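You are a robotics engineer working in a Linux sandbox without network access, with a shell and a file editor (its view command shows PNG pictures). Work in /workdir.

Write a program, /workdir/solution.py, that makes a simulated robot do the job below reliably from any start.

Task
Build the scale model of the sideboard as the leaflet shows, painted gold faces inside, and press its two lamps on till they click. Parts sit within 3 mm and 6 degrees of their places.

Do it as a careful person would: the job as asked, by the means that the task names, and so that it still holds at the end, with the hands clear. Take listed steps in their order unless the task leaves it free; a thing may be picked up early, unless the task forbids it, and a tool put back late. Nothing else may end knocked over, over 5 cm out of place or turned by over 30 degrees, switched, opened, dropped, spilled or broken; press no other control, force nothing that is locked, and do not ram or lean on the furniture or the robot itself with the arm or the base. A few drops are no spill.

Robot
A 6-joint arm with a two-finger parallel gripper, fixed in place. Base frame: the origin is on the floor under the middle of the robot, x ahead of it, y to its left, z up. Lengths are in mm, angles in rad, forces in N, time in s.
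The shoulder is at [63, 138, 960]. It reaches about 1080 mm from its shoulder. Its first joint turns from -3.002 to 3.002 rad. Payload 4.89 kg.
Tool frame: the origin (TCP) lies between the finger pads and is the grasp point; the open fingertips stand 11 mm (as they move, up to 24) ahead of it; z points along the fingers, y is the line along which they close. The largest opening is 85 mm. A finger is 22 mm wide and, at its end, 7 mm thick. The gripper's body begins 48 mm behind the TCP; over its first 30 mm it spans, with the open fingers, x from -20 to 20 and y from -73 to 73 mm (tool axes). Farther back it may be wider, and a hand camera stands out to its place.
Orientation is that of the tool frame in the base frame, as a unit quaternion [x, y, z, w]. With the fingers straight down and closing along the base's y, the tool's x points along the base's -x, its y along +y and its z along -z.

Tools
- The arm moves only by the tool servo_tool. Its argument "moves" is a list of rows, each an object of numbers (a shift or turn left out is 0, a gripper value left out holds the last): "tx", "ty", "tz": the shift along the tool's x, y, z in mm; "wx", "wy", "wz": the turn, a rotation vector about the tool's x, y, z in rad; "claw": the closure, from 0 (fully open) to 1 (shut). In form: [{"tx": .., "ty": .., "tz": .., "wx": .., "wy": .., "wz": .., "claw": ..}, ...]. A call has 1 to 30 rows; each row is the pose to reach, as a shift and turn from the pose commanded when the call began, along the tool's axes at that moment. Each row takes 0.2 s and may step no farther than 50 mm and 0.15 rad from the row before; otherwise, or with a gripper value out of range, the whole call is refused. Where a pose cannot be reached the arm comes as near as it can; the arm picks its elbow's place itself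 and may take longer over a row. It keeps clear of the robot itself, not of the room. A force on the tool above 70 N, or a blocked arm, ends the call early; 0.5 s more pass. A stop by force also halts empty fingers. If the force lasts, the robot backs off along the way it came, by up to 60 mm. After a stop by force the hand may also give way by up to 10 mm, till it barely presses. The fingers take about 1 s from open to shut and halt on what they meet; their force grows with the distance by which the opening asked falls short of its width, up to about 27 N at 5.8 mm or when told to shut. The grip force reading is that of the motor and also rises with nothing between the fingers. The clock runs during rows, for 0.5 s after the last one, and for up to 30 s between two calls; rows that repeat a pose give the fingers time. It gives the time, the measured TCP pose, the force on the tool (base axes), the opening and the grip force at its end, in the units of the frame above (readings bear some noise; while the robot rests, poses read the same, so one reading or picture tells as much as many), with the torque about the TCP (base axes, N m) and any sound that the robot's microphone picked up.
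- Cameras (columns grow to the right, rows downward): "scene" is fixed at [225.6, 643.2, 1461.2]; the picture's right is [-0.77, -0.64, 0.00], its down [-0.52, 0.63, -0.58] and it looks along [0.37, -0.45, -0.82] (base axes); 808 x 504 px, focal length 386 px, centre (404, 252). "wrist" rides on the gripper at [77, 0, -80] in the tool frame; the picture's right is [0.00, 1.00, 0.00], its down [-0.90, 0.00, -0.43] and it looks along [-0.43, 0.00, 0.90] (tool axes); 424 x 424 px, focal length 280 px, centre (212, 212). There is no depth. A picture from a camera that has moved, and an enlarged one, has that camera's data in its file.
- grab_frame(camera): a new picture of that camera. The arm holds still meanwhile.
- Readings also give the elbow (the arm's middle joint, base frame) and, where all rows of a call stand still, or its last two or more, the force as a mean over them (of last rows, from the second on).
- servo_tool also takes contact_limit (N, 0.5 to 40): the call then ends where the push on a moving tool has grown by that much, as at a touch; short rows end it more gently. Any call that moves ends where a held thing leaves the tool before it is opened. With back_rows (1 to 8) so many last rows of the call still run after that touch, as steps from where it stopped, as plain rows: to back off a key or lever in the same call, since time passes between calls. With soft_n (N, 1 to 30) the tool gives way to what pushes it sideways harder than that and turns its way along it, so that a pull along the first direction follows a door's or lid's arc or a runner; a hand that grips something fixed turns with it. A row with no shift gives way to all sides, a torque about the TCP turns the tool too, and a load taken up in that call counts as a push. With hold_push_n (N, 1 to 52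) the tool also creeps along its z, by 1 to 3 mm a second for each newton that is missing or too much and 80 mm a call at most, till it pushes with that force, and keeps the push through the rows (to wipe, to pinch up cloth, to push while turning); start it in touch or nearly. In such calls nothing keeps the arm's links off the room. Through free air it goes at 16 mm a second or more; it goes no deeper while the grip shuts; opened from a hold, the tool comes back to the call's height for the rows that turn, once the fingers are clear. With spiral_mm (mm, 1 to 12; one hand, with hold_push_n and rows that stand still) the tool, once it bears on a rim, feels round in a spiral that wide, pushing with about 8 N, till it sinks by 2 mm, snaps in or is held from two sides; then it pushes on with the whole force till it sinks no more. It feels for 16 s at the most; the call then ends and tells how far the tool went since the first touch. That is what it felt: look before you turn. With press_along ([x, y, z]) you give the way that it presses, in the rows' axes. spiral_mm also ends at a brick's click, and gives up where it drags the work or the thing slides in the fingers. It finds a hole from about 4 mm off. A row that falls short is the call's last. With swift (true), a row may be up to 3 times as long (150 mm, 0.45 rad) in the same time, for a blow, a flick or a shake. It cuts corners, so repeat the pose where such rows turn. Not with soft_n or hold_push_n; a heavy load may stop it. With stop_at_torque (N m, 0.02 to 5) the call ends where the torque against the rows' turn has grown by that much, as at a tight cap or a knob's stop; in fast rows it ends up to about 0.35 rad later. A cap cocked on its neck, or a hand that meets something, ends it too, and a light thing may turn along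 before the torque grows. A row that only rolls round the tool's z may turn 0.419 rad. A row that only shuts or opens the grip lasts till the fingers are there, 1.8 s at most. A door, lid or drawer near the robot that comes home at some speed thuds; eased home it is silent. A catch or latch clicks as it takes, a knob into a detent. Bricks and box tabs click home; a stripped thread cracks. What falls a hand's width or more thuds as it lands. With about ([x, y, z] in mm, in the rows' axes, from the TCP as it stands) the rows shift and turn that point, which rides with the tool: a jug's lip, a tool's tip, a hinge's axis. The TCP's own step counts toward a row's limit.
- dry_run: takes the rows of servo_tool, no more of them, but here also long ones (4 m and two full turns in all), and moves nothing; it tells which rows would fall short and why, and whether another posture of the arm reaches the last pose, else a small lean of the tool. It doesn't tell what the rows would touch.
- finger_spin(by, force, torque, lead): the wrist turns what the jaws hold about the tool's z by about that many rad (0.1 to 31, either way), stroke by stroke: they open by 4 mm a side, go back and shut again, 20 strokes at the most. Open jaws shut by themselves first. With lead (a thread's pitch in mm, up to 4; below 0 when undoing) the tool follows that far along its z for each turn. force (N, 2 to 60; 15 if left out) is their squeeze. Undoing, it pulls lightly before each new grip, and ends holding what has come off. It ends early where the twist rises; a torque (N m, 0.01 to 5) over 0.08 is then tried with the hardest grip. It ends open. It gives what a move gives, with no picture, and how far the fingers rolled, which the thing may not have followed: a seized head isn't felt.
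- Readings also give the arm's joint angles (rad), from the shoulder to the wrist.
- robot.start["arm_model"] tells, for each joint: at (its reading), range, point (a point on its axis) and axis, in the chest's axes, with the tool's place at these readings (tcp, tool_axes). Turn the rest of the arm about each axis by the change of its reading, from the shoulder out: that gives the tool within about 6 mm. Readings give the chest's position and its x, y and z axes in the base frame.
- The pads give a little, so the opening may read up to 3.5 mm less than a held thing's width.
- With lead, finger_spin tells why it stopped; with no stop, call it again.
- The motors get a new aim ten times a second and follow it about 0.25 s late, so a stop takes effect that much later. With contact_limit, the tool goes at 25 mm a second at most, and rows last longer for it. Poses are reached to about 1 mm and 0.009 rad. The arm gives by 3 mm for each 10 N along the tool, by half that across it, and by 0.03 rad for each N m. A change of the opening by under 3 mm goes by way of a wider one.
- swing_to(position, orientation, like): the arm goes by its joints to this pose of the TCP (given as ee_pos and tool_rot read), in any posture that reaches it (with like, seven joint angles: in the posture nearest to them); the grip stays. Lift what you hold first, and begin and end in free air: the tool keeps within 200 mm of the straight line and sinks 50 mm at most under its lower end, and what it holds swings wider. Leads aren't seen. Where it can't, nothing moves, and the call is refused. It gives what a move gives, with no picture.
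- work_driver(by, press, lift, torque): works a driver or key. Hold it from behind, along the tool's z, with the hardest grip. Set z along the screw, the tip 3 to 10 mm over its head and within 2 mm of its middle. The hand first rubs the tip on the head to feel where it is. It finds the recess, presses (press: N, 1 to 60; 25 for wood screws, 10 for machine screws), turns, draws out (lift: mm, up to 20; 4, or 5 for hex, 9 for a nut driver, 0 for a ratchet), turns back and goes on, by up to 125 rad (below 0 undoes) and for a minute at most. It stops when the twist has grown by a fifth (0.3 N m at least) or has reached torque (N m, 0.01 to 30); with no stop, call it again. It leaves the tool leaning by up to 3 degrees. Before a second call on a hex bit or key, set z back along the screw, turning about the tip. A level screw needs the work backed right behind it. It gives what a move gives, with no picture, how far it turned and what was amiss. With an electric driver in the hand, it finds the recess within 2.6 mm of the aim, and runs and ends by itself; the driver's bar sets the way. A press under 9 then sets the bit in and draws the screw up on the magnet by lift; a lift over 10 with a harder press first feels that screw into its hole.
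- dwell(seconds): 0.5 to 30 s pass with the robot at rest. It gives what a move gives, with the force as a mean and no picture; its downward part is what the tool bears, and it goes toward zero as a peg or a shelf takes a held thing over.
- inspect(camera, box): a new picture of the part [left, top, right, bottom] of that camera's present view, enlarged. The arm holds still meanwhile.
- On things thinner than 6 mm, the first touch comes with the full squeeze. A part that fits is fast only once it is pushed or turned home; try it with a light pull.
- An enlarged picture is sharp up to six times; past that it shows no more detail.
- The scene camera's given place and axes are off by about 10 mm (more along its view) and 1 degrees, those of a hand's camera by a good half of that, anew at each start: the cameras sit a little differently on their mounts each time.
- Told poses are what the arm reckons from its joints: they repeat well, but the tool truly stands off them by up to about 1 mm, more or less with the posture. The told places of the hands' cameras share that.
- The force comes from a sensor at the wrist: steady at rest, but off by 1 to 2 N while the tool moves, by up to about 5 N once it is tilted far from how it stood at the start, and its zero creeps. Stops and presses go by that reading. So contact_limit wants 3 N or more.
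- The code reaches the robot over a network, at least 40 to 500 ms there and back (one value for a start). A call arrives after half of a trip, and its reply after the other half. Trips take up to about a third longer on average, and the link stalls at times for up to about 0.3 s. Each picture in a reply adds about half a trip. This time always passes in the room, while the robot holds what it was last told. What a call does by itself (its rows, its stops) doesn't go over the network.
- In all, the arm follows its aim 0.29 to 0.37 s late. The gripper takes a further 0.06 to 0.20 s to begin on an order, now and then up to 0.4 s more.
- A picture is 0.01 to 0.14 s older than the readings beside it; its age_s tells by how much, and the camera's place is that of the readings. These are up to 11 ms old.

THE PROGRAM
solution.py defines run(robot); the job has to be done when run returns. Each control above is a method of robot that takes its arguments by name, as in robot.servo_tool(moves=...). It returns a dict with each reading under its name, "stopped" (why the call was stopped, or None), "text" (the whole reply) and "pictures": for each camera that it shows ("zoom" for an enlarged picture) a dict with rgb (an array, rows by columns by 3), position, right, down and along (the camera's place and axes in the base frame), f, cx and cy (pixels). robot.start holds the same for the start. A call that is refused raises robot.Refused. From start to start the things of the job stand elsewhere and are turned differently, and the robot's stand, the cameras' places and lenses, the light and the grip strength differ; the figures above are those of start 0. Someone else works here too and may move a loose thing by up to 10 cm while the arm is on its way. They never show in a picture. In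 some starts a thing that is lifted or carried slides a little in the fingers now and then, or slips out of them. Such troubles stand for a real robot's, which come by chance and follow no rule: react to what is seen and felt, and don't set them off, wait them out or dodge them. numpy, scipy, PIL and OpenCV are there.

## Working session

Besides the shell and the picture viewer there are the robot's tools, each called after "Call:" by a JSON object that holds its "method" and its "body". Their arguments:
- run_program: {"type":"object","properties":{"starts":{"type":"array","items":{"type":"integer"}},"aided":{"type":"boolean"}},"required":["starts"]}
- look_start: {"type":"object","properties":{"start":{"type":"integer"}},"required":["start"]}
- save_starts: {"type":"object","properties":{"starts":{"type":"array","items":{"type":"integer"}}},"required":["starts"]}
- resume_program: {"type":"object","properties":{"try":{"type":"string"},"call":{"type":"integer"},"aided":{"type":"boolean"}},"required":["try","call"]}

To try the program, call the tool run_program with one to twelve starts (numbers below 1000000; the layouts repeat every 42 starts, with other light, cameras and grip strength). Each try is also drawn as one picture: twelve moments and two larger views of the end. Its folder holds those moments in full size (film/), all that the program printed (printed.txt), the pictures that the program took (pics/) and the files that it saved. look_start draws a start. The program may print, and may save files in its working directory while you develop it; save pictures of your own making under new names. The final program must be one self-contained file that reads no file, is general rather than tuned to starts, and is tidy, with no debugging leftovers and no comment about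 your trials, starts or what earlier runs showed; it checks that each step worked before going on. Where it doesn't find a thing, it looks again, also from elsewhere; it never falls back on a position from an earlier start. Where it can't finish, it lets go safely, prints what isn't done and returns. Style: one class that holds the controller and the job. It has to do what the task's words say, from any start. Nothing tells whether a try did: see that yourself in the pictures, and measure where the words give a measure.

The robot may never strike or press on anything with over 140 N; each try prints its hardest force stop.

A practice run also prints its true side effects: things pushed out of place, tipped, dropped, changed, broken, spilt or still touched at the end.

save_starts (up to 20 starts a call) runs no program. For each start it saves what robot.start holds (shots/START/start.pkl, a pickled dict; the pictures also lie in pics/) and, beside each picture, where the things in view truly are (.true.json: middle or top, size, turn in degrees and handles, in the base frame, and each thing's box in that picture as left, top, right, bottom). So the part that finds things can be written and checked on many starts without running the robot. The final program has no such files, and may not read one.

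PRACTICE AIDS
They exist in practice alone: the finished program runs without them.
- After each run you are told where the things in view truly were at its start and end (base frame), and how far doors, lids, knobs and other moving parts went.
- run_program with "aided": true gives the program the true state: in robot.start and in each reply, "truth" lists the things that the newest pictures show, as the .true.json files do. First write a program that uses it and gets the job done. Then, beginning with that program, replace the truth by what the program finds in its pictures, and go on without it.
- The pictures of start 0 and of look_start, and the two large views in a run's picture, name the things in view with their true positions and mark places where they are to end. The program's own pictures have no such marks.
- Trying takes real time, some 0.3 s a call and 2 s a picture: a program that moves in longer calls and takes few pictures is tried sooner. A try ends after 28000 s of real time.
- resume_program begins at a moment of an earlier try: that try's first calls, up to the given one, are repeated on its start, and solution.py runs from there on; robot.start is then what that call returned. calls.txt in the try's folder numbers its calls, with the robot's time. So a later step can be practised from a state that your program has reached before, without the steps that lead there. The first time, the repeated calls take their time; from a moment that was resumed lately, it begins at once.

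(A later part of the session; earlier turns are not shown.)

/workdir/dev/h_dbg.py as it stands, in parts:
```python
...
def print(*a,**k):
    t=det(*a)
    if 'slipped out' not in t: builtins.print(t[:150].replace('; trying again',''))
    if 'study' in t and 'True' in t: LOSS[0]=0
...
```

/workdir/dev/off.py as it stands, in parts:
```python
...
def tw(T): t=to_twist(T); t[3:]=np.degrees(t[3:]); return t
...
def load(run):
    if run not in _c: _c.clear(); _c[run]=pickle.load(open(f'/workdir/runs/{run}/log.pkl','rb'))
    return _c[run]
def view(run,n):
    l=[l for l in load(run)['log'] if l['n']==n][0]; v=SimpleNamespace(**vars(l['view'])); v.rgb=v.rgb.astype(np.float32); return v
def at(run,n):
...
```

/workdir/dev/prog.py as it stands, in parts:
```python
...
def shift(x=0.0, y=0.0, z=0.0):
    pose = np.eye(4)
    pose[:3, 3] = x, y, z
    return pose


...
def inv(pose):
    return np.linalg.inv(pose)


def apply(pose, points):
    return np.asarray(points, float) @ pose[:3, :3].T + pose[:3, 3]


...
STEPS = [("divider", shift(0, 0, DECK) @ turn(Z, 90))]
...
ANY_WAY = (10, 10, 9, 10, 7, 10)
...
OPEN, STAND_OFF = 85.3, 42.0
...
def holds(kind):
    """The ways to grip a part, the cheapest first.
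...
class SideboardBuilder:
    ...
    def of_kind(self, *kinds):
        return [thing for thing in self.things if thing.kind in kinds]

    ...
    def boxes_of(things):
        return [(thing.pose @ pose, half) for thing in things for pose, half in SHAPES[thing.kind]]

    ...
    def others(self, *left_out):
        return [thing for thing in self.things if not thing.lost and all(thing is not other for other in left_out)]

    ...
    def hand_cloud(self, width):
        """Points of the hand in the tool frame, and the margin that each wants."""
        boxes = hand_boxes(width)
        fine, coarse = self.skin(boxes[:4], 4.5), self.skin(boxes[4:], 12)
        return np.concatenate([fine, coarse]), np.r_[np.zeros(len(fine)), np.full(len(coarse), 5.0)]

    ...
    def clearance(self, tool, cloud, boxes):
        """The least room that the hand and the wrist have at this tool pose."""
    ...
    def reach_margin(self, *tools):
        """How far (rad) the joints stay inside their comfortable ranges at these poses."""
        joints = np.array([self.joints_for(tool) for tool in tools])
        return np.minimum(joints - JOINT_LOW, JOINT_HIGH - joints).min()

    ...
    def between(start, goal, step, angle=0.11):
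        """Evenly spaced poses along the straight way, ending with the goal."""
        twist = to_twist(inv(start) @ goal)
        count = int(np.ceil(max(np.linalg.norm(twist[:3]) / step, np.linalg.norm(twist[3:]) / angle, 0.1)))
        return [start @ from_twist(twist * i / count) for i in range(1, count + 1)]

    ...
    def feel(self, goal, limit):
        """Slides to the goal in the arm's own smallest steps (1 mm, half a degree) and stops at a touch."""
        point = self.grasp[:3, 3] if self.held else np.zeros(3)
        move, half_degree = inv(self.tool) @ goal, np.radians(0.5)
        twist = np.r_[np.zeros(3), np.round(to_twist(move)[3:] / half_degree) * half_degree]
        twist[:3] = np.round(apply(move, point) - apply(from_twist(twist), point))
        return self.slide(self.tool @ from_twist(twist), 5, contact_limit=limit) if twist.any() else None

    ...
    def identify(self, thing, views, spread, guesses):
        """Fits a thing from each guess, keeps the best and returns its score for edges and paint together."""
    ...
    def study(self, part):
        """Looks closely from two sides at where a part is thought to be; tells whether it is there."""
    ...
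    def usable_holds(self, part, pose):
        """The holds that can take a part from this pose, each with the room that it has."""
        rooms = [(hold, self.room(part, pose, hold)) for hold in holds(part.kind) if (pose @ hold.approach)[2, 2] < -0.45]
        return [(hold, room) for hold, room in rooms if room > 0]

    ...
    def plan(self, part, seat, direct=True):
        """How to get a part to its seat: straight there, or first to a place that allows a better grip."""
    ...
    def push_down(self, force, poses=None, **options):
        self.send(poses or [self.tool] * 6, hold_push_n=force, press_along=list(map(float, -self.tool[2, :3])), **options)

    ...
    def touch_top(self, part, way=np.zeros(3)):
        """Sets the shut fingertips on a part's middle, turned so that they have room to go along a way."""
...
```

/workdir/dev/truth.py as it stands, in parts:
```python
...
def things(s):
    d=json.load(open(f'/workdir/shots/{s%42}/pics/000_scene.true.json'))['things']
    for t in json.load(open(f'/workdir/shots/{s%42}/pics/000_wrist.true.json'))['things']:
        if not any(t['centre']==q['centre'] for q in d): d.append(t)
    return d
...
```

```bash
cd /workdir; cat dev/h_dbg.py dev/h_drop.py dev/off.py dev/h_res.py dev/mkres.py dev/mont.py dev/replay.py dev/build.py
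```

```text
import pickle,time,traceback
np.set_printoptions(precision=1,suppress=True,linewidth=170)
B=SideboardBuilder
import builtins,re
DET=open('detail.txt','w')
def det(*a):
    t=re.sub(r' +',' ',' '.join(map(str,a)).replace('np.float64','').replace('array','').replace('[ ','[').replace(' ]',']')); DET.write(t+'\n'); DET.flush(); return t
def print(*a,**k):
    t=det(*a)
    if 'slipped out' not in t: builtins.print(t[:150].replace('; trying again',''))
    if 'study' in t and 'True' in t: LOSS[0]=0
def _ov(b,view,things,label):
    S=2;im=cv2.resize(np.clip(view.rgb[...,::-1],0,255).astype(np.uint8),None,fx=S,fy=S,interpolation=cv2.INTER_CUBIC)
    for t in things:
        if t.kind=='bench': continue
        _,px,_=b.seen_edges(view,t)
        for x,y in (px+0.5)*S-0.5: cv2.circle(im,(int(x*16),int(y*16)),14,(255,0,255) if t is things[0] else (255,255,0),-1,cv2.LINE_AA,4)
    cv2.putText(im,label,(4,24),cv2.FONT_HERSHEY_SIMPLEX,0.8,(0,255,255),2,cv2.LINE_AA); return im
def tw(T): t=to_twist(T); t[3:]=np.degrees(t[3:]); return t
def state(b): return dict(things=[(t.kind,t.pose.copy(),getattr(t,'sure',0)) for t in b.things],lost=[t.lost for t in b.things],steps=[([i for i,t in enumerate(b.things) if t is s.part],s.done) for s in b.steps],hold_i=[i for i,h in enumerate(holds(b.held.kind)) if h is b.hold] if b.held else [],mount=b.mount_error,white=dict(b.white),tool=b.tool,grasp=b.grasp,bias=b.reading_bias,
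    held=[i for i,t in enumerate(b.things) if t is b.held],built=[[i for i,t in enumerate(b.things) if t is q][0] for q in b.built],slots=[(r.kind,s) for r,s in b.slots],bare=b.bare_spots,call=NC[0])
LOSS=[0]; TRUTH=[[]]; QUIET=[0]; NC=[0]; LOG=[]; NV=[0]
class Rob:
    def __init__(s,r): s._r=r; s.start=r.start; s.Refused=r.Refused
    def __getattr__(s,n):
        f=getattr(s._r,n)
        def g(**k):
            NC[0]+=1; r=f(**k); tr=r.get('truth'); TRUTH[0]=(tr.get('things',[]) if isinstance(tr,dict) else tr) if tr else TRUTH[0]
            if n=='servo_tool' and not QUIET[0] and (r['stopped'] and 'as much as was asked' not in r['stopped'] or r.get('heard')): det(f'    #{NC[0]} {str(r["stopped"])[17:100]} w={r["width"]}',r.get('heard',''))
            return r
        return g
_shoot=B.shoot
def shoot(b,*a,**k):
    v=_shoot(b,*a,**k); NV[0]+=1; v.n=NV[0]; b.last=v
    LOG.append(dict(n=v.n,view=SimpleNamespace(rgb=v.rgb.astype(np.uint8),told=v.told,camera=v.camera,width=v.width,f=v.f,centre=v.centre),state=state(b),truth=TRUTH[0])); return v
B.shoot=shoot
def snap(b,name,first=None):
    th=([first] if first else [])+b.others(first); cv2.imwrite(f'v{b.last.n:03}_{name.replace(" ","")}.jpg',_ov(b,b.last,th,f'{b.last.n} {name}'))
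def rel(b,t): T=inv(b.base.pose)@t.pose; return np.r_[T[:3,3],np.degrees(np.arctan2(T[1,0],T[0,0])),np.degrees(np.arccos(np.clip(T[2,2],-1,1)))]
def wrap(name,after):
    f=getattr(B,name)
    def g(b,*a,**k):
        pre=(b.base.pose.copy() if b.base else None); r=f(b,*a,**k); after(b,r,pre,*a); return r
    setattr(B,name,g)
_fit=B.fit
def fit(b,things,views,*a,**k):
    r=_fit(b,things,views,*a,**k); b.scores=(getattr(b,'scores',[])+[round(r,2)])[-2:]
    if traceback.extract_stack()[-2].name=='confirm': det(f'  pre v{b.last.n} {r:.2f}',rel(b,things[0])); snap(b,'pre '+things[0].kind,things[0])
    return r
B.fit=fit
wrap('survey',lambda b,r,pre:(det('mount',tw(b.mount_error),'base',b.base.pose[:3,3],len(b.bare_spots)),[det(' ',t.kind,rel(b,t),t.sure) for t in b.things[2:] if t.kind not in RACKS]))
wrap('read_rack',lambda b,r,pre,rack:snap(b,rack.kind))
wrap('study',lambda b,r,pre,p:((det if r and b.base and not LOSS[0] else print)(f'  study v{b.last.n} {p.kind} {r} {b.best:.2f}',rel(b,p),terr(b,p)),snap(b,'study '+p.kind,p)))
NAME={'divider':'divider','end panel':'end panel','back panel':'long','left door':'left-hand','right door':'right-hand','shelf':'shelf','top':'top','lamp':'lamp'}
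MID={'divider':(0,0,26),'end panel':(0,2.5,26),'back panel':(0,0,26),'left door':(0,-1,26),'right door':(0,-1,26),'shelf':(0,0,2.5),'top':(0,0,1.5),'lamp':(0,0,44.5)}
def terr(b,p):
    c=apply(p.pose,MID[p.kind]); ts=[t for t in TRUTH[0] if NAME[p.kind] in t['name']]
    if not ts: return ''
    t=min(ts,key=lambda t:np.linalg.norm(np.array(t['centre'])-c))
    return f"true-est {p.pose[:3,:3].T@(np.array(t['centre'])-c)} tilt {t.get('tilt')}/{np.degrees(np.arccos(min(1,p.pose[2,2]))):.0f}"
wrap('measure_grasp',lambda b,r,pre,v,sl:(det(f'  grasp v{b.last.n} #{NC[0]} {r:.2f}',tw(b.grasp@b.hold.pose)[[0,2,4]],terr(b,b.held)),snap(b,'aim '+b.held.kind,b.held)))
wrap('push_home',lambda b,r,pre,p,g,h:(det if r else print)(f'  home {p.kind} #{NC[0]} {r}',tw(inv(g)@p.pose)))
wrap('check',lambda b,r,pre,q:((det if r else print)(f'  seated {q.kind} v{b.last.n} {r} {b.scores}',np.array(b.misfit(q.part,q.seat)),terr(b,q.part),'t',b.reading['t']),snap(b,'check '+q.kind,q.part)))
wrap('rummage',lambda b,r,pre,p,pl:(det(f'  rummage v{b.last.n} {p.kind} {r} {b.best:.2f}',rel(b,p),terr(b,p)),snap(b,'rum '+p.kind,p)))
for _n in ('drag','press','set_down','find_model'): wrap(_n,lambda b,r,pre,*a,_n=_n:print(f'  {_n} #{NC[0]}'))
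wrap('plan',lambda b,r,pre,p,seat,*a:det(f'{p.kind} #{NC[0]}',None if r is None else (r[0].width,tw(r[0].pose)[:3],(p.pose@r[0].pose)[2,2].round(2),round(r[0].cost,1),r[1][0][0].kind)))
wrap('follow_base',lambda b,r,pre,v:det(f'  base v{b.last.n} {b.scores[-1]}',tw(inv(pre)@b.base.pose)[[0,1,5]]))
_send=B.send
def send(b,*a,**k):
    p=b.held
    if p: t0=p.taken_from; z0=b.tool[:3,3].copy(); tz=(t0@inv(b.grasp))[:3,3]
    try: return _send(b,*a,**k)
    except Trouble as e:
        if p: print(f'  LOST #{NC[0]} {p.kind} w{b.hold.width} at',rel(b,p)[:3].round()); LOSS[0]=1
        raise
B.send=send
_ident=B.identify
def identify(b,thing,views,spread,guesses):
    res=[]; _l=b.likeness
    def lk(t,v): x=_l(t,v); res.append((b.scores[-1],round(x,2))); return x
    b.likeness=lk; r=b.best=_ident(b,thing,views,spread,guesses); del b.likeness
    if len(res)<5 and thing.kind in MID: det('   id',thing.kind,*res)
    return r
B.identify=identify
def judge(b):
    if not b.base: return
    b.shoot()
    if not TRUTH[0]: return
    base=[t for t in TRUTH[0] if 'base' in t['name']]
    if not base: return print('JUDGE no base')
    T=shift(*base[0]['centre'][:2],740)@turn(Z,base[0]['yaw']); out=[]
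    for k,seat in STEPS:
        c=apply(T@seat,MID[k]); ts=[t for t in TRUTH[0] if NAME[k] in t['name']]
        t=min(ts,key=lambda t:np.linalg.norm(np.array(t['centre'])-c)) if ts else None
        out.append('%.1f'%np.linalg.norm(np.array(t['centre'])-c) if t else '?')
    print('JUDGE',*out)
def unplain(o):
    if isinstance(o,tuple) and len(o)==2 and isinstance(o[0],str) and o[0]=='nd': return np.array(o[1])
    if isinstance(o,tuple) and len(o)==2 and isinstance(o[0],str) and o[0]=='ns': return SimpleNamespace(**unplain(o[1]))
    if isinstance(o,dict): return {k:unplain(v) for k,v in o.items()}
    if isinstance(o,(list,tuple)): return type(o)(unplain(v) for v in o)
    return o
def restore(rob):
    st=unplain(RES); w=dict(st['wrist']); w['rgb']=np.zeros(w['rgb'],np.uint8)
    rob.start=dict(rob.start); rob.start['pictures']=dict(wrist=w); b=B(rob)
    b.things=[]
    for k,p,s in st['things']: b.add(k,p).sure=s
    b.bench=b.things[0]; b.base=b.things[1]; b.mount_error=st['mount']; b.white=st['white']; b.tool=b.measured=st['tool']; b.grasp=st['grasp']; b.reading_bias=st['bias']
    b.held=b.things[st['held'][0]] if st['held'] else None; b.built=[b.things[i] for i in st['built']]; b.slots=[(b.of_kind(k)[0],s) for k,s in st['slots']]; b.bare_spots=st['bare']
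    for t,l in zip(b.things,st['lost']): t.lost=l
    for q,(i,d) in zip(b.steps,st['steps']): q.part=b.things[i[0]] if i else None; q.done=d
    if b.held: b.hold=holds(b.held.kind)[st['hold_i'][0]]
    NC[0]=st['call']; NV[0]=st['n']; B.survey=lambda b:None
    return b
def run(robot):
    rob=Rob(robot); b=restore(rob) if 'RES' in globals() else B(rob); t=time.process_time()
    try: globals().get('experiment',B.run)(b)
    except Exception: builtins.print(traceback.format_exc()[-700:])
    judge(b); print('t',b.reading['t'],'cpu',round(time.process_time()-t),'calls',NC[0],'pics',NV[0])
    pickle.dump(dict(log=LOG,start=rob.start,end=state(b)),open('log.pkl','wb'))
# dev only: lets parts fall on purpose, to exercise the recovery
DROP_P={'divider':0.3,'end panel':0.5,'shelf':0.5,'back panel':0.0,'left door':0.4,'right door':0.4,'top':0.5,'lamp':0.6}
_rng=[None]; _due=[None]; _done=set()
_take=B.take
def take(b,part,hold):
    if _rng[0] is None: _rng[0]=np.random.default_rng(int(abs(b.mount_error[0,3])*1e6)+SEED)
    _due[0]=None
    _take(b,part,hold)
    if id(part) not in _done and _rng[0].random()<DROP_P[part.kind]:
        _done.add(id(part)); _due[0]=int(_rng[0].integers(1,22))
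B.take=take
_ph=B.push_home
def push_home(b,*a): _due[0]=None; return _ph(b,*a)
B.push_home=push_home
_ga=Rob.__getattr__
_bb=[None]
def ga(s,n):
    g=_ga(s,n)
    if n!='servo_tool': return g
    def h(moves,**k):
        if _due[0] is not None:
            if _due[0]<len(moves):
                i=_due[0]; _due[0]=None; w=s.last_w
                moves=[dict(m) for m in moves[:i+3]]
                for m in moves[i:]: m['claw']=max(0.0,1-(w+9)/85.3)
                g(moves=moves,**k); det('  (injected)')
                r=g(moves=[dict(claw=1.0)]); r['stopped']='the held thing left the tool'; return r
            _due[0]-=len(moves)
        r=g(moves=moves,**k); s.last_w=r['width']; return r
    return h
Rob.__getattr__=ga
SEED=0
import sys,pickle,numpy as np,cv2
sys.path.insert(0,'/workdir/dev')
from prog import *
np.set_printoptions(precision=1,suppress=True,linewidth=170)
def tw(T): t=to_twist(T); t[3:]=np.degrees(t[3:]); return t
_c={}
def load(run):
    if run not in _c: _c.clear(); _c[run]=pickle.load(open(f'/workdir/runs/{run}/log.pkl','rb'))
    return _c[run]
def view(run,n):
    l=[l for l in load(run)['log'] if l['n']==n][0]; v=SimpleNamespace(**vars(l['view'])); v.rgb=v.rgb.astype(np.float32); return v
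def at(run,n):
    d=load(run); l=[l for l in d['log'] if l['n']==n][0]; st=l['state']
    b=SideboardBuilder(SimpleNamespace(start=d['start'])); b.things=[]
    for k,p,s in st['things']: b.add(k,p).sure=s
    b.bench=b.things[0]; b.base=b.things[1] if len(b.things)>1 else None; b.mount_error=st['mount']; b.white=st['white']; b.tool=st['tool']; b.grasp=st['grasp']; b.hold=st.get('hold'); b.width=l['view'].width
    b.held=b.things[st['held'][0]] if st['held'] else None; b.built=[b.things[i] for i in st['built']]; b.slots=[(b.of_kind(k)[0],s) for k,s in st['slots']]; b.bare_spots=st['bare']
    for t,q in zip(b.things,st.get('lost',[])): t.lost=q
    for q,(i,dn) in zip(b.steps,st.get('steps',[])): q.part=b.things[i[0]] if i else None; q.done=dn
    if st.get('hold_i'): b.hold=holds(b.held.kind)[st['hold_i'][0]]
    b.truth=l.get('truth')
    return b,view(run,n)
def ov(b,view,things,label='',S=2):
    im=cv2.resize(np.clip(view.rgb[...,::-1],0,255).astype(np.uint8),None,fx=S,fy=S,interpolation=cv2.INTER_CUBIC)
    for t in things:
        if t.kind=='bench': continue
        _,px,_=b.seen_edges(view,t)
        for x,y in (px+0.5)*S-0.5: cv2.circle(im,(int(x*16),int(y*16)),14,(255,0,255) if t is things[0] else (255,255,0),-1,cv2.LINE_AA,4)
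    cv2.putText(im,label,(4,24),cv2.FONT_HERSHEY_SIMPLEX,0.8,(0,255,255),2,cv2.LINE_AA); return im
import base64,zlib,pickle
RES=pickle.loads(zlib.decompress(base64.b64decode(b'eJylm3k8lFsfwAmFijaVkBa6pUISonoecjtlQkjULRpMRpYRY8++lrHMmLTQqk1atN9KHiRb3JR2Kd26Wq9JXKHkPc/MmPTpHeed9/r445i+53e+59d5fuc8J8XI7qibJ8X/iuTOZA1l0r38PAO5G2Bbzo3m507nsob4eZA/w2+AfRSgQEpKXINGcqJPxXf4kfu5A548PfqxVcJKMdxPHWi0JO62ZC5L1o0aSOPSZfuNW3JLS5Qd6mDjcLiHrcxvoPhKyluz8KMYwOO/KVqnjljEH4Eg/9gmLV/QYaTtQlD8QMOn5JJ3D8CjHA32SOt+4nPFFcvmqZt3VoEl97TeyG/WcQMYr6+vr7dV9/82HuZDo27yoTEHSpdOrLh+7SZsRD94OkOmFRABQXMdJnSfhYN4RHbPN8GF0tG8KeNvP4VcSV1+gp0mIKJc/K1ZHl4AT2QmyxSMVhNwG5md07t0nwAsdoWlCbVXipQ+O4rS4Q/jzf66zFnri6TSCh4MRsCUAKq79w+5fnUvcsYYMtdOThv19ACmdsNmd+Ct+wCPTDXVd42W78+1k83DKha/wyO7rHWA0NJOc9W9PgPqMM7ua9IxEXAzR4X3Dlu3BWDSxwse+XZM5Oe688iJoZCboX/qzzk7JNUeHkin+Wya4sagBngMFN87101u0mFSXOmRAYUDh55a5CLfywL4tmh9neLz//SLK12vPrOQ38E3XL4SYPOI9M/N8ksAztg+ZJJx3t98DlugwmoxT7EBxCi5EzMyZNh88ZdGOQVQfMqZD4U9cyQVl6f5efyU7v0X8qbsOgcbB5M7Gu2DAWFkeOX9C6UbAGdZvHPC6w8LrQ8mdze3XeZ3KP+4VBtgGk4JeWohcJUELa2uHVvVK7A2fKltFa++F2DaCtRx9i37+NZNdzZ+IJf27RezqjwkXiVu0Pgn7aP+X6WHr4SNPTU2IVV2gFDJrNF4o8wGeNLz0JkqrbOE2ntqVn0+MpzfoSeL+hBmM9JqTE+8FsDjZBX1Loy+z+eWfGiNieLE2ABs0usbemEO2XztXs2hrlB7Gm/N9MW/SqztQ9vEnEKu8IHa2VGfF08KgI0T3krf/G0BEVl5b+3LqxkAj7WoM8kO718jJ66sWjW3ieyg73ksPQ5y1dTgNpMSgMecn7nwr5IeQSFp/1Aa2mPTBrBE5U177ug/I7XZGkbebwCeUlL4cu2aKEm0U6C2YoCXJ/1n77xfKFI0Hrlm38lPU/sMiGDVCq37LhtgjYjdt9LNw1zovU8+pjhcHnKHTkkbxlsBIj7V1T2+fRzAQ58pz6TuvSfgPL9+aO6t6IPeh1r0IrRVSO/Yri+KkdC7tLLDrs9CQm/6ogGyaTHHsoiDsHE+Qj/R3hwQIawyWuvM+QBPUF1T8W1lolD2/NF3oavICpI22YUKlAERO7ZWu64UVuGIi09WTDQrFnAuKUduG7Q5ACzBfd8c/EUTKcv1Vb/yBMqWGShYvPldUlnLAbIFL9R52vNhg9s34pn/fkBEO58vqd4YCxdowb7G4xuGCGV3rBkt++EQ2SH1WfrT15AbP/S6TkcM3FoSd79pUJ8ieP5GrxhXw4mCW1DSmMLO2+ZUUjZJ74v3EChb/uqUXDhb0hWhQFYNf6ofzef7giBauJX3ru3ohjonnfzGT9wKCP9fX/+uNbIdLmTjtdKFm+8ItU9a7WQX55EdTLcYOaZCL9rdV1e3ToMc73mh1BN3gTbT/O6hPxTC4IJg9yyfmbeD1A4Yxl2vCrWLDTs3y8pJmuN1A3J8Mas0o9weSqRmPZ5FlAPCjqu84NK6EFgsCINZ+SsKBRItqbHlPVsSyQ7p+xtbYY79KwwtDDeUw9VbO13TmPqngPN9vv/lzptwx6TuPR03yescKfu34ZchE6DslSWUf5wzJX7q+DXupyQXsizuYxTYyJx0yNmVBrD4igK/1zZwB0jYabj5xPlnQu/MnDu6W9rIDi6aqxfD8GFq7re4NasBHh2XW8rN3yDgPE5vs+/d7A3/Dh4duNPQWkV6BzfMNnKG3sT+OzETQyX1luNvhQMLRc6L3Rve7IaNI2s4rg5HAbb2ZJtVZmw2LBQeYzPeOf8pXBdHpHafO1RBdric0th2ERYKaxVnadkz8Nnb25iodEF4OIl+ssnrd5lPAAu+tuDSuK4IUvmAlfrpSXBTZbnO+xJkJem62DJAtmRsA1s+CjZiOp7OatAEmPt0r55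zWUfhs5fzqdzoVoRQNub9xb5UsmqXqD15EZsDCI9VvJG5RbmwGrOvjWywjxVw3q9KU7cGw8KjmUDNiecuIGXbG17Tf4Wy29ozC6LNJM2vDJPhPzC719sd8HVnYCNekbFeJxYu0MtLAz3JXS++26A09LirUDheI8p2aBLZoZNhPCIKEI7XnzXp0hfDYmFL2Kpc3SNYEBvVTyzYU1QNMMaS8iG+fbmk8IdCVk0YwLdfkV0wVvGxpMKyPlTfgcZwF52wJbcHFLtdj6vXqYNKNtGvzhfuj4fHhoK81saJIwUbGefoVr8vJ+v4HV6c6rQCmNHQtFO+py/DmU2aduaMsbCewN57F+9ygqeUoemzKlRcyA7fujWzquA+/Uvz1GVmtyRdDykDn7cbC8/tqSYfKJ+J45zmAsK+gJ3UIOsO64QSvT3Nc6IwvZkujxtPa5AdSjeWWirCv/krDiO8394EePii+Oz6RFsBt3n2mI7iF+MBsW7G++ys7l2k7KcD7cM1AZ66QKeZUbZA0vQO8/AK9vKgBQwsEkfGeVfqSJNPUrgzr20HIJIm9+lampwi301yP7nhhFA6p810/E24GbbkTV46ebkSwLIeTrWglwO4Jsw15N6VVwnWROhNpe1aJjCxO5788c8M/zIo3fulU3P+KLISaxtZ7GyUUJrGkvNlBPkxf1gVjUaNs2GRD6qm5UxrpQKC5uzpeFqpBhAfNYfVZ8ouEzgHnYq7GNY1nuwQEnwxAE4y4cKsHvzYRoD9OWxqw8E2wWESo1XVb3vbWw+IhJMPV3bSS8gOaZddg/JBiSJmpPqqVFUSZ5ZcCN2LSeNGkq0Ar0ChOcCyH8QI4GtGo/hwEjeQJctkMAYW7ffqrZ9jVc4B4vmjdYdvvqUDrLKqpsu8wwdWwO4LFsbZBoK5PR8dtcmcOxJg70ufpitHFcKoXUu6RtrBo1L4VEXTUR/TBNyt7Df66TaysDZ5YjJmyvCky8O8p19vvADwtGdTDLwu3pZsbp4B1MCBT2jrfNqB/b9MBkS93hKMcRzAEc3d+2rreADXPay8tS/YReBRnxlZmjU0GxCtb5rAcmL89/hF+wSfCLgah8PWU0wsAXbSOKnIM+wB9LWcytE3hO9vqz+58QyUXCTylaUzfDzI+4NALnm3IBfi5cGkcwG+TMCwZP0ZP7yqt5q1y81UsOz35QKi+sJFixmvngFcusUpoFbuoXA68xu2z/Pe0T+dsQArSNONOlXHAsRLvTU3thymCqeT+/ikhfM/3+0I3sqvBuFS0QB3XBh0yTRptGTTcWfA9QSwLsFnQeRHbl7UQOESI57rXBulhsNOTWWxTb/VwsYd6Szr06FSglzQfMhrFMoYKkvOLcjLh0neqVCkKWMpwykjKMoUJcpIyjCKAkWRIk8ZBZ+7QB8Gk38PQ1cfsIlcHXvW3GEFbCQrftz21gUQtqWX725h3YUv2E7OduGN6sKCkTxiTJf0IrLDqBUWSyoBsbbBTeG3Y5ZwIVeGpyq80BdwZnuz232TYMXekKhadjwqmnz4vtLf3INHweQjfn40JXdJMpTE/cE1e3nasyOO5PtS60f7vgOAsKyylJ5QUAtPZG0s567Ntv3vSzwbo0hyY8xeVtg2PxcQDltacgoiDKDD13m7TvpdFXALy7QSdNySAeao0s0t8zDlbx+q742YkDs67O3Lsux/4Zq8cLnxowOwcaXlQnkzAQjzWkcZRoMjLLBD8ykP5m0Xul5p+TuuEic7GFfaps2Hp9E9Puc6VijBAvvNfLpt9GUBZ/Jp3ZFpqm4As78UefvsIYzvGt5amUTm9Za+hRPzX7jWHqP7xk+DDeaSFVNvPAcEWGSqynGrh8dyVZWiSP/ZQlcmNqx8cyrZ4SjjkOkEQFhdvvvX7l3wpJv0Ujum4VGzgBudyvz4adVogNkVpKzZrx3Ad61ga3BJ13zTuvAJErrOGZjX+I3rnteRicuxS7o/BhCryy6OX0+Frwbb2+lfpvivEZ6Cr+Q21VqT6zU5QavmHnyF12m2YIYuOAzwkNdWZomr6gXc8uDh0/sWr4dpV6s8Y2Nylu/666UVt6DrwTqN9+eIf+HKv0QJga78a5WzP9ymPF/08sl5Wv+tS/nHpVr8Dt3Nbb//cJtyZ2pHW7mAE1yiHASE4Fold+BtSt7t5oMj3/zfrkRLlVR7zwEL6BDaWZ9pDJ+tcdumVkwemQk3ll1nl3Li3YVrILQTZ9M5/A4cmVr4VmRlWa8Qpf8U4AG7m9XOVAueGcJyGeNGn95KQOAtUu2mieP4rnYPJ0wnXf9Qzhgm0Ts9dDUc4LrP7NvEWy2wcejDrWr16/Ad7K1a9p2nsA4kNV7emcJtEuY1T2o9ixlBdpibO4HRADCv09MY3sfhMxgnTySuXdsl4Iz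rdEKwY/AMFHgs/5dZTzNJ19eXYxRWk65jHzmZVUrmSiOvjANo/FLLL+R46jP+vTDA8XxuvUJI5veb3SRhrce39yOrVtfQZa9V/RckFY2w0EgaGknpR5zFItvQyHY0kopGWGgkDY2ko5EMCVw26tAMh2x4NZiLeCQdjWSgkUyG3IybSZP/JxcPtIt4JAONiFwGQXhIRORCR7uIR0QugyA8JMJGRxG5+KBdBkF4SISNjsJGR+Ggo3DQUUQz8lfh/wvWYDMSj7DRUdjoKBx0FA46imhGAegZiUfY6ChsdBQOOgoHHUU0IyZ6RuIRNjoKGx2Fg47CQUcRzSgYPSPxCBsdhY2OwkFH4aCjiIpHKHrSgyA8JMJGR2Gjo3DQUTjoKKICH47Oi3hElJdBEB4SYaOjsNFROOgoHHQU0T69FZ068UgGGhGlbhCEh0TY6ChsdBQOOgoHHUV0IotCZ1c8ko5GMtCIKLuDIDwkwkZHYaOjcNBROOgoouzGKO62ltoZNlh2xSPpaCQDjYiyOwjCQyJsdBQ2OgoHHYWDjiLKSyw6L+IRUV4GQXhIhI2OwkZH4aCjcNBRIorG5YyfGApf0sUijNBZRnP0PwI8USyypT+KeMS7P0oSeiDxiGgg8UggGvHsHygZrSseYaARka54JBCNuPcPlIKekXjEG40w0IhoRuKRQDQi0t2G1hWPMNCISFc8EohGRC7b0S7iEZGLeCQQjYgGSkUPJB4JRCNBaEQ0EAs9kHgkCI2ESDBQGnog8UgIGglDIxFoJBKNREswo3T0jMQjYWgkAo1EopFoNBLTvwmLR2LRSBwaEeUlA50X8UgEGolEI9FoRJQX8UgsGolDI6K8ZMqtPBpDKRosL+KRCDQSiUai0YgoL+KRWDQSh0bi0cj31CWiUycWiUAjkWgkGo18T51YJBaNxKGR+EEQGkvWnerjw7VeJN3/Kx+R3JkseX9GoBfTi+HXHyM4ahP5Bef+23zyCx5uLfmf0MjfrOD/5qwQxXA367tt+V+//18EzDmLWbQ5qodEZT0YIf1BsQ/PD2N/VWsAwl6uSDrPTw9gjTtih2o16fGDUn0Yfp79qPAPAOaQr6PvaEAFhLAziUpv4sLNMIY/GmuIeyj8abPop7ABP8lRPWmugVyA7S8Orrqw0JklE+DpxrU+Lg2/KTLJ3CCWtB+X4hGk+x80Yprw')))
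# usage: mkres.py rundir viewnumber  -> dev/h_res.py (restores the builder's state at that picture)
import sys,pickle,base64,zlib
d=pickle.load(open(f'/workdir/runs/{sys.argv[1]}/log.pkl','rb'))
st=[l for l in d['log'] if l['n']==int(sys.argv[2])][0]['state']
p=d['start']['pictures']['wrist'] if 'wrist' in d['start']['pictures'] else d['wrist0']
import numpy as np
def plain(o):
    if isinstance(o,np.ndarray): return ('nd',o.tolist())
    if isinstance(o,np.generic): return o.item()
    if isinstance(o,dict): return {k:plain(v) for k,v in o.items()}
    if isinstance(o,list): return [plain(v) for v in o]
    if isinstance(o,tuple): return tuple(plain(v) for v in o)
    if type(o).__name__=='SimpleNamespace': return ('ns',plain(vars(o)))
    return o
st['wrist']={k:(v if k!='rgb' else v.shape) for k,v in p.items()}; st['n']=int(sys.argv[2])
open('/workdir/dev/h_res.py','w').write('import base64,zlib,pickle\nRES=pickle.loads(zlib.decompress(base64.b64decode(%r)))\n'%base64.b64encode(zlib.compress(pickle.dumps(plain(st)))))
print('call',st['call'],'held',st['held'],'built',st['built'])
import sys,cv2,numpy as np
def mont(files,cols,out,scale=1.0):
    ims=[cv2.imread(f) if isinstance(f,str) else f for f in files]
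    ims=[cv2.resize(i,None,fx=scale,fy=scale,interpolation=cv2.INTER_AREA if scale<1 else cv2.INTER_CUBIC) for i in ims]
    h=max(i.shape[0] for i in ims); w=max(i.shape[1] for i in ims)
    rows=(len(ims)+cols-1)//cols
    M=np.zeros((rows*h,cols*w,3),np.uint8)
    for k,i in enumerate(ims):
        M[k//cols*h:k//cols*h+i.shape[0],k%cols*w:k%cols*w+i.shape[1]]=i
    cv2.imwrite(out,M)
if __name__=='__main__':
    mont(sys.argv[4:],int(sys.argv[2]),sys.argv[1],float(sys.argv[3]))
# smoke test: runs solution.py against the logged pictures of a run (moves are taken as done)
import sys,pickle,os,numpy as np
from scipy.spatial.transform import Rotation
run=sys.argv[1]; limit=int(sys.argv[2]); d=pickle.load(open(f'/workdir/runs/{run}/log.pkl','rb'))
os.makedirs('/tmp/rep',exist_ok=True); os.chdir('/tmp/rep'); sys.path.insert(0,'/workdir')
import solution as S
class Done(Exception): pass
class R:
    class Refused(Exception): pass
    def __init__(s):
        s.start=d['start']; s.i=0; s.T=S.shift(*s.start['ee_pos']); s.T[:3,:3]=Rotation.from_quat(s.start['tool_rot']).as_matrix(); s.w=85.3; s.truth=[]
    def rd(s,**k): return dict(ee_pos=s.T[:3,3].tolist(),tool_rot=Rotation.from_matrix(s.T[:3,:3]).as_quat().tolist(),width=s.w,stopped=None,text='',t=0,truth=s.truth,**k)
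    def servo_tool(s,moves,**k):
        assert 1<=len(moves)<=30,len(moves)
        m=moves[-1]; s.T=s.T@S.from_twist(np.array([m.get(n,0) for n in ('tx','ty','tz','wx','wy','wz')]))
        if 'claw' in m: s.w=85.3*(1-m['claw']) if m['claw']<1 else d['log'][min(s.i,len(d['log'])-1)]['view'].width
        return s.rd()
    def pic(s,name):
        if s.i>=min(limit,len(d['log'])): os._exit(0) if not sys.stdout.flush() else 0
        l=d['log'][s.i]; s.i+=1; v=l['view']; s.T=v.told@S.inv(S.CAMERA_MOUNT); s.truth=l['truth']
        return s.rd(pictures={name:dict(rgb=v.rgb,position=v.told[:3,3],right=v.told[:3,0],along=v.told[:3,2],f=v.f,cx=v.centre[0]+.5,cy=v.centre[1]+.5)})
    def grab_frame(s,camera): return s.pic('wrist')
    def inspect(s,camera,box): return s.pic('zoom')
S.run(R())
import sys,glob
src=''.join(open(f).read() for f in sorted(glob.glob('/workdir/src/*.py')))
open('/workdir/dev/prog.py','w').write(src)
for f in sys.argv[1:]: src+='\n\n'+open(f).read()
open('/workdir/solution.py','w').write(src)
```

```bash
cd /workdir; python3 dev/build.py; head -c 2500 runs/022_start7/detail.txt; ls runs/022_start7 | head -20; cat > /tmp/a.py <<'E'
import sys; sys.path.insert(0,'/workdir/dev')
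from off import *
import time
d=load('022_start7')
ns=[l['n'] for l in d['log']]
b,v=at('022_start7',19)
for t in b.things[1:]:
    T=inv(b.base.pose)@t.pose; print(t.kind,tw(T),t.sure,t.lost)
p=b.of_kind('divider')[0]
us=b.usable_holds(p,p.pose); print(len(us))
for h,r in us[:20]: print(h.width,tw(h.pose),h.cost,r)
E
python3 /tmp/a.py
```

```text
 id left door (0.83, 0.98) (0.85, 0.01)
 id right door (0.77, 0.48) (0.85, 0.01)
 id left door (0.73, 0.48) (0.81, 0.01)
 id right door (0.79, 0.98) (0.81, 0.01)
 id left door (0.79, 1.0) (0.84, 0.0)
 id right door (0.77, 0.5) (0.84, 0.0)
 id left door (0.78, 0.5) (0.85, 0.0)
 id right door (0.8, 1.0) (0.85, 0.0)
 id end panel (0.67, 1.0) (0.61, 0.0)
 id end panel (0.2, 0.01) (0.19, 0.05)
 id end panel (0.65, 0.0) (0.74, 0.97)
 id back panel (0.91, 0.0) (0.91, 1.0)
 id shelf (0.8, 1.0) (0.86, 1.0) (0.5, 0.63)
 id shelf (0.8, 1.0) (0.5, 0.63) (0.5, 0.75)
 id top (0.68, 1.0) (0.5, 0.89) (0.49, 0.87)
 id lamp (0.7, 1.0) (0.78, 0.5)
 id lamp (0.78, 0.5)
mount [-1.1 4.9 5.5 0.4 0.3 -0.2] base [498.3 484.2 740.] 199
 leaflet [-34.4 257.5 1.5 -5. 0.2] False
 left door [-269.7 30.2 16.4 0. 0.1] True
 right door [-369.4 29.9 16.4 -0.3 0.1] True
 left door [-335.2 110.7 16.4 -0.2 0.1] True
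 right door [-239.9 110.7 16.4 0.3 0.1] True
 end panel [229.7 84.7 16.3 89.4 0.1] True
 end panel [350.2 84.4 16.3 -89.3 0.2] True
 back panel [ -0. 130.6 15.7 -180. 0.] True
 shelf [332.9 -35.1 13.5 -85.3 0.3] True
 shelf [245.3 -46.2 14.2 -91. 0.2] True
 top [ 37.5 -133.7 8.2 -10.3 0.2] True
 lamp [-388.6 -87.1 0.5 44.9 0.2] True
 lamp [-203.2 -126.2 0. 44.9 0.1] True
 divider [185.8 150.4 11.3 102. 98.6] False
 id divider (0.74, 1.0) (0.53, 0.5)
 study v18 divider True 0.74 [185.2 150. 12.1 101.9 98.3] true-est [-0.2 -1.3 0.5] tilt 98/98
divider #41 None
 drag #47
 id divider (0.73, 1.0) (0.52, 0.5)
 study v20 divider True 0.73 [181. 160.1 12. 101.9 98.3] true-est [-0.4 -1.2 0.4] tilt 98/98
divider #53 None
 drag #59
 id divider (0.75, 1.0) (0.57, 0.5)
 study v22 divider True 0.75 [171.4 167. 11.7 101.9 98.2] true-est [0.3 -0.8 0.9] tilt 98/98
divider #65 None
 drag #71
 id divider (0.42, 0.68) (0.38, 0.5)
 study v24 divider False 0.35 [176.4 168.4 9.6 101.8 98.2] true-est [-0. 0.5 -4.6] tilt 98/98
 id divider (0.68, 1.0) (0.53, 0.5)
 rummage v27 divider True 0.68 [171.3 167.1 11.6 102. 98.1] true-est [0.3 -0.8 1.] tilt 98/98
 id divider (0.74, 1.0) (0.55, 0.5)
 study v29 divider True 0.74 [171.1 166.8 12. 101.9 98.4] true-est [0.5 -1. 1.3] tilt 98/98
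divider #90 None
 drag #96
 id divider (0.61, 1.0) (0.47, 0.5)
 study v31 divider True 0.61 [171.7 167.3 10.9 101.8 98.] true-est [0.2 -0.2 0.5] tilt 98/98
divider #102 None
 drag #108
 id divider (0.46, 0.94) (0.42, 0.5)
 study v33 divider True 0.44 [174.5 168.1 9.9 102.3 101.5] true-est [-0.4 1.8 -2.7] tilt 98/101
divider #114 calls.txt
detail.txt
film
film.png
log.pkl
pics
printed.txt
solution.py
v013_doorrack.jpg
v015_endrack.jpg
v016_backrack.jpg
v018_studydivider.jpg
v020_studydivider.jpg
v022_studydivider.jpg
v024_studydivider.jpg
v027_rumdivider.jpg
v029_studydivider.jpg
v031_studydivider.jpg
v033_studydivider.jpg
v035_studydivider.jpg
base [ 0. -0.  0. -0. -0. -0.] False False
leaflet [-34.4 257.5   1.5   0.2  -0.1  -5. ] False False
door rack [-304.9   69.5    0.5   -0.     0.    -0. ] False False
shelf board [289.7 -40.2   0.1   0.   -0.   -0. ] False False
end rack [289.7  85.1   0.3   0.   -0.   -0.1] False False
back rack [  0.6 130.3  -0.4   0.   -0.    0. ] False False
left door [-269.7   30.2   16.4    0.1    0.     0. ] True False
right door [-369.4   29.9   16.4    0.1   -0.    -0.3] True False
left door [-335.2  110.7   16.4    0.1    0.    -0.2] True False
right door [-239.9  110.7   16.4    0.1    0.     0.3] True False
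end panel [229.7  84.7  16.3   0.1   0.1  89.4] True False
end panel [350.2  84.4  16.3   0.2  -0.1 -89.3] True False
back panel [  -0.   130.6   15.7    0.    -0.1 -180. ] True False
shelf [332.9 -35.1  13.5  -0.3  -0.2 -85.3] True False
shelf [245.3 -46.2  14.2  -0.1   0.1 -91. ] True False
top [  37.5 -133.7    8.2    0.2   -0.1  -10.3] True False
lamp [-388.6  -87.1    0.5   -0.2   -0.1   44.9] True False
lamp [-203.2 -126.2    0.    -0.     0.1   44.9] True False
divider [177.7 163.   12.1  68.5  84.8  72.9] False False
3
49.0 [  0.   19.   22.9  46.7 -46.7  80.9] 5.45 1.929450264853731
49.0 [  0.   20.7  22.9  46.7 -46.7  80.9] 6.640000000000001 1.6941151494362092
49.0 [  0.   22.3  22.9  46.7 -46.7  80.9] 7.76 1.4726232761022047
```

```bash
cd /workdir; python3 dev/mont.py /tmp/m.png 2 0.6 runs/022_start7/v018_studydivider.jpg runs/022_start7/v022_studydivider.jpg; cat > /tmp/a.py <<'E'
import sys; sys.path.insert(0,'/workdir/dev')
from off import *
import time
b,v=at('022_start7',18)
p=b.of_kind('divider')[0]
b.identify(p,[view('022_start7',17),v],ANY_WAY,[p.pose]); print(tw(inv(b.base.pose)@p.pose))
us=b.usable_holds(p,p.pose); print(len(us))
for h,r in us[:20]: print(h.width,tw(h.pose),h.cost,r)
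# which obstacle blocks
from collections import Counter
c=Counter()
for h in holds('divider'):
    tool=p.pose@h.approach
    if tool[2,2]>=-0.45: continue
    why=None
    for width in (h.width,h.opening):
        pts,m=b.hand_cloud(width)
        if (apply(tool,pts)[:,2]-m).min()<740.5: why='bench'
    opened=[tool@shift(z=-STAND_OFF*s) for s in (1,.6,.3,0)]
    if not why and b.reach_margin(*opened,shift(z=35)@tool)<0: why='reach'
    if not why:
        bl=[t.kind for t in b.others(p,b.bench) if min(b.clearance(pr,b.hand_cloud(h.opening),b.boxes_of([t])) for pr in opened)<0.5]
        why=tuple(bl)
    c[(h.width,why)]+=1
for k,n in c.items(): print(k,n)
t=time.time(); print(b.plan(p,STEPS[0][1]), time.time()-t)
E
python3 /tmp/a.py
```

```text
[185.2 150.   12.1  68.5  84.8  72.9]
0
(np.float64(49.0), 'reach') 54
(np.float64(49.0), ('end rack', 'end panel')) 54
(np.float64(49.0), 'bench') 48
(np.float64(49.0), ('end rack', 'end panel', 'back panel')) 13
(np.float64(49.0), ('end rack', 'back rack', 'end panel', 'back panel')) 5
(72.0, 'bench') 42
(np.float64(49.0), ('end rack', 'back rack', 'back panel')) 3
(np.float64(49.0), ('end rack', 'back panel')) 3
None 0.3922858238220215
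```

View /tmp/m.png

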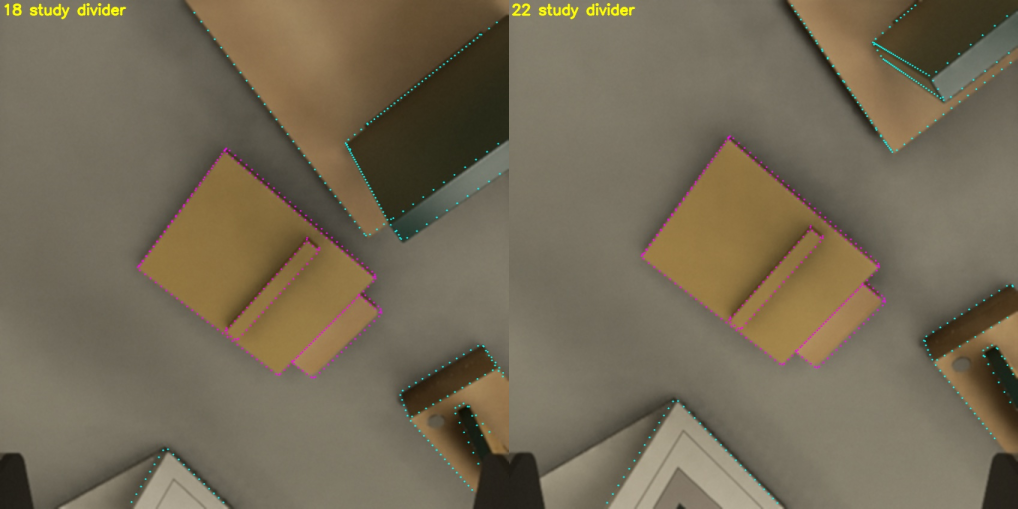

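```bash
cd /workdir; sed -n '42,48p' runs/022_start7/calls.txt | cut -c1-260; grep -n -B2 -A3 drag runs/022_start9/detail.txt | cut -c1-150 | head -60; ls dev shots 2>/dev/null | tr '\n' ' '
```

```text
42 87.9 s servo_tool
43 91.4 s servo_tool
44 93.3 s servo_tool
45 96.1 s servo_tool
46 98.0 s servo_tool
47 99.9 s servo_tool
48 104.1 s servo_tool
135- study v90 shelf True 0.78 [294.9 -21.5 6.1 -85.8 1.8] true-est [1.4 -0.4 -0.] tilt 0/2
136-shelf #253 None
137: drag #259
138- id shelf (0.36, 0.71)
139- study v92 shelf False 0.31 [302.4 -87.3 5.5 -85.5 1.1] true-est [-37.1 -1.1 0.7] tilt 0/1
140- id shelf (0.74, 1.0)
--
143- study v97 shelf True 0.71 [298.8 -49.9 6. -85.1 3.] true-est [0.6 -0.3 0.1] tilt 0/3
144-shelf #277 None
145: drag #283
146- id shelf (0.39, 0.71)
147- study v99 shelf False 0.33 [304.7 -114.2 5.5 -85.3 0.7] true-est [-33.6 -1. 0.8] tilt 0/1
148- id shelf (0.76, 1.0)
--
151- study v104 shelf True 0.69 [301.6 -79.5 6.2 -84.7 3.2] true-est [1.3 -0.7 -0.1] tilt 0/3
152-shelf #301 None
153: drag #307
154- id shelf (0.29, 0.48)
155- study v106 shelf False 0.22 [293.6 -151.6 14.1 -89.3 2.5] true-est [-51.7 4.8 -7.6] tilt 0/2
156- id shelf (0.74, 1.0)
dev: build.py ctl.py e1.py e2.py e3.py e4.py e5.py e6.py e7.py h_collect.py h_dbg.py h_drop.py h_res.py m1.py m2.py m3.py m4.py meas.py mkres.py mont.py off.py prog.py replay.py t1.py t2.py t3.py t4.py t5.py t6.py t7.py t8.py t9.py t9b.py truth.py viz.py x1.py  shots: 0 1 10 11 12 13 14 15 16 17 18 19 2 3 4 5 6 7 8 9 
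```

```bash
cd /workdir; python3 dev/mkres.py 022_start7 18; cat > dev/x1.py <<'E'
def experiment(b):
    p=b.of_kind('divider')[0]; b.study(p)
    for force,step,way,pre in ((5,5,(0,25,0),3),(5,2,(0,-25,0),3),(12,5,(0,25,0),3),(12,2,(0,-25,0),6),(2.5,3,(0,25,0),6),(20,3,(0,-25,0),6)):
        way=b.base.pose[:3,:3]@np.array(way,float); p0=p.pose.copy()
        b.touch_top(p,way); z0=b.tool[2,3]; t0=b.tool.copy()
        b.push_down(force,[b.tool]*pre+b.between(b.tool,shift(*way)@b.tool,step)+[shift(*way)@b.tool]*2)
        f=np.array(b.reading['force']); mv=b.base.pose[:3,:3].T@(b.measured[:3,3]-t0[:3,3])
        p.pose=shift(*way*0.7)@p.pose
        b.feel(shift(z=30)@b.tool,15); b.study(p)
        print(force,step,'f',b.base.pose[:3,:3].T@f,'tool',mv,'part',b.base.pose[:3,:3].T@(p.pose-p0)[:3,3],round(b.best,2))
E
python3 dev/build.py dev/h_res.py dev/h_dbg.py dev/x1.py
```

```text
call 41 held [] built [1]
```

Call:
{"method": "resume_program", "body": {"try": "022_start7", "call": 41, "aided": true}}

```text
start 7: the program ran to its end; ended at 179 s after 43 calls; force stops 0; side effects: none; picture: runs/023_start7/film.png
truly, at the start (base frame, mm): model end panel middle [719.0, 384.0, 782.0], turned 45.0 degrees; model end panel middle [808.0, 295.0, 782.0], turned -135.0 degrees; model divider middle [757.0, 445.0, 747.0], turned 57.0 degrees; model shelf middle [640.0, 278.0, 757.0], turned 44.0 degrees; model shelf middle [708.0, 224.0, 757.0], turned 50.0 degrees; long model panel middle [590.0, 576.0, 782.0], turned -45.0 degrees; left-hand model door middle [328.0, 696.0, 782.0], turned -45.0 degrees; left-hand model door middle [339.0, 798.0, 782.0], turned -45.0 degrees; right-hand model door middle [257.0, 767.0, 782.0],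 turned -45.0 degrees; right-hand model door middle [406.0, 731.0, 782.0], turned -45.0 degrees; model top middle [431.0, 363.0, 751.0], turned -55.0 degrees; model lamp middle [266.0, 539.0, 784.0], turned -5.0 degrees; model lamp middle [162.0, 698.0, 784.0], turned -166.0 degrees; model base middle [499.0, 484.0, 766.0], turned -45.0 degrees
truly, at the end (base frame, mm): model end panel middle [719.0, 384.0, 782.0], turned 45.0 degrees; model end panel middle [808.0, 295.0, 782.0], turned -135.0 degrees; model divider middle [752.0, 443.0, 747.0], turned 50.0 degrees; model shelf middle [640.0, 278.0, 757.0], turned 44.0 degrees; model shelf middle [708.0, 224.0, 757.0], turned 50.0 degrees; long model panel middle [590.0, 576.0, 782.0], turned -45.0 degrees; left-hand model door middle [328.0, 696.0, 782.0], turned -45.0 degrees; left-hand model door middle [339.0, 798.0, 782.0], turned -45.0 degrees; right-hand model door middle [257.0, 767.0, 782.0], turned -45.0 degrees; right-hand model door middle [406.0, 731.0, 782.0], turned -45.0 degrees; model top middle [431.0, 363.0, 751.0], turned -55.0 degrees; model lamp middle [266.0, 539.0, 784.0], turned -5.0 degrees; model lamp middle [162.0, 698.0, 784.0], turned -166.0 degrees; model base middle [499.0, 484.0, 766.0], turned -45.0 degrees; leaflet middle [728.0, 751.0, 873.0], turned -50.0 degrees
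5 5 f [0. 0. 0.1] tool [0.2 24. -3.7] part [0.1 6.8 -5.1] 0.42
5 2 f [-0.7 3.5 5.1] tool [ 0.3 -23.8 0.] part [ 0.7 -15.2 5.7] 0.69
 study v26 divider False 0.38 [185.3 151. 3.7 93.9 95.4] true-est [-2.5 5.4 -3.3] tilt 98/95
12 5 f [0.4 -1.3 7.6] tool [0. 25. -6.] part [-0.7 9.2 -8.2] 0.38
Traceback (most recent call last):
  File "solution.py", line 1657, in run
    try: globals().get('experiment',B.run)(b)
         ~~~~~~~~~~~~~~~~~~~~~~~~~~~~~~~~~^^^
  File "solution.py", line 1667, in experiment
    b.touch_top(p,way); z0=b.tool[2,3]; t0=b.tool.copy()
    ~~~~~~~~~~~^^^^^^^
  File "solution.py", line 1385, in touch_top
    raise Trouble(f"the fingers cannot get at the {part.kind}")
<run_path>.Trouble: the fingers cannot get at the divider

JUDGE 266.0 361.1 138.5 317.9 198.8 108.2 187.2 310.4 252.1 365.4 173.7 343.0 206.7
t 178.8 cpu 3 calls 84 pics 27
```

```bash
cd /workdir; cat > /tmp/a.py <<'E'
import json,glob,numpy as np
U=np.array([1,-1])/2**.5; V=np.array([1,1])/2**.5
for s in range(20):
    th={}
    for f in glob.glob(f'/workdir/shots/{s}/**/*.true.json',recursive=True):
        d=json.load(open(f)); d=d['things'] if isinstance(d,dict) else d
        for t in d: th[(t['name'],tuple(np.round(np.array(t.get('centre',t.get('top')))/5)))]=t
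    b=[t for t in th.values() if 'base' in t['name']][0]; c=np.array(b['centre'][:2])
    o=[]
    for k in ('divider','top','lamp','leaflet'):
        for t in th.values():
            if k in t['name']:
                p=np.array(t['centre'][:2])-c; o.append(f"{k[:3]}({p@U:.0f},{p@V:.0f},{t['centre'][2]-740:.0f};{(t['yaw']+45)%360:.0f})" if k!='lamp' else f"({p@U:.0f},{p@V:.0f})")
    print(s,c,*o)
E
python3 /tmp/a.py
```

```text
0 [640. 414.] div(164,81,7;269) top(75,-151,11;0) (-216,-137) (-204,-57)Traceback (most recent call last):
  File "/tmp/a.py", line 8, in <module>
    b=[t for t in th.values() if 'base' in t['name']][0]; c=np.array(b['centre'][:2])
      ~~~~~~~~~~~~~~~~~~~~~~~~~~~~~~~~~~~~~~~~~~~~~~~^^^
IndexError: list index out of range
```

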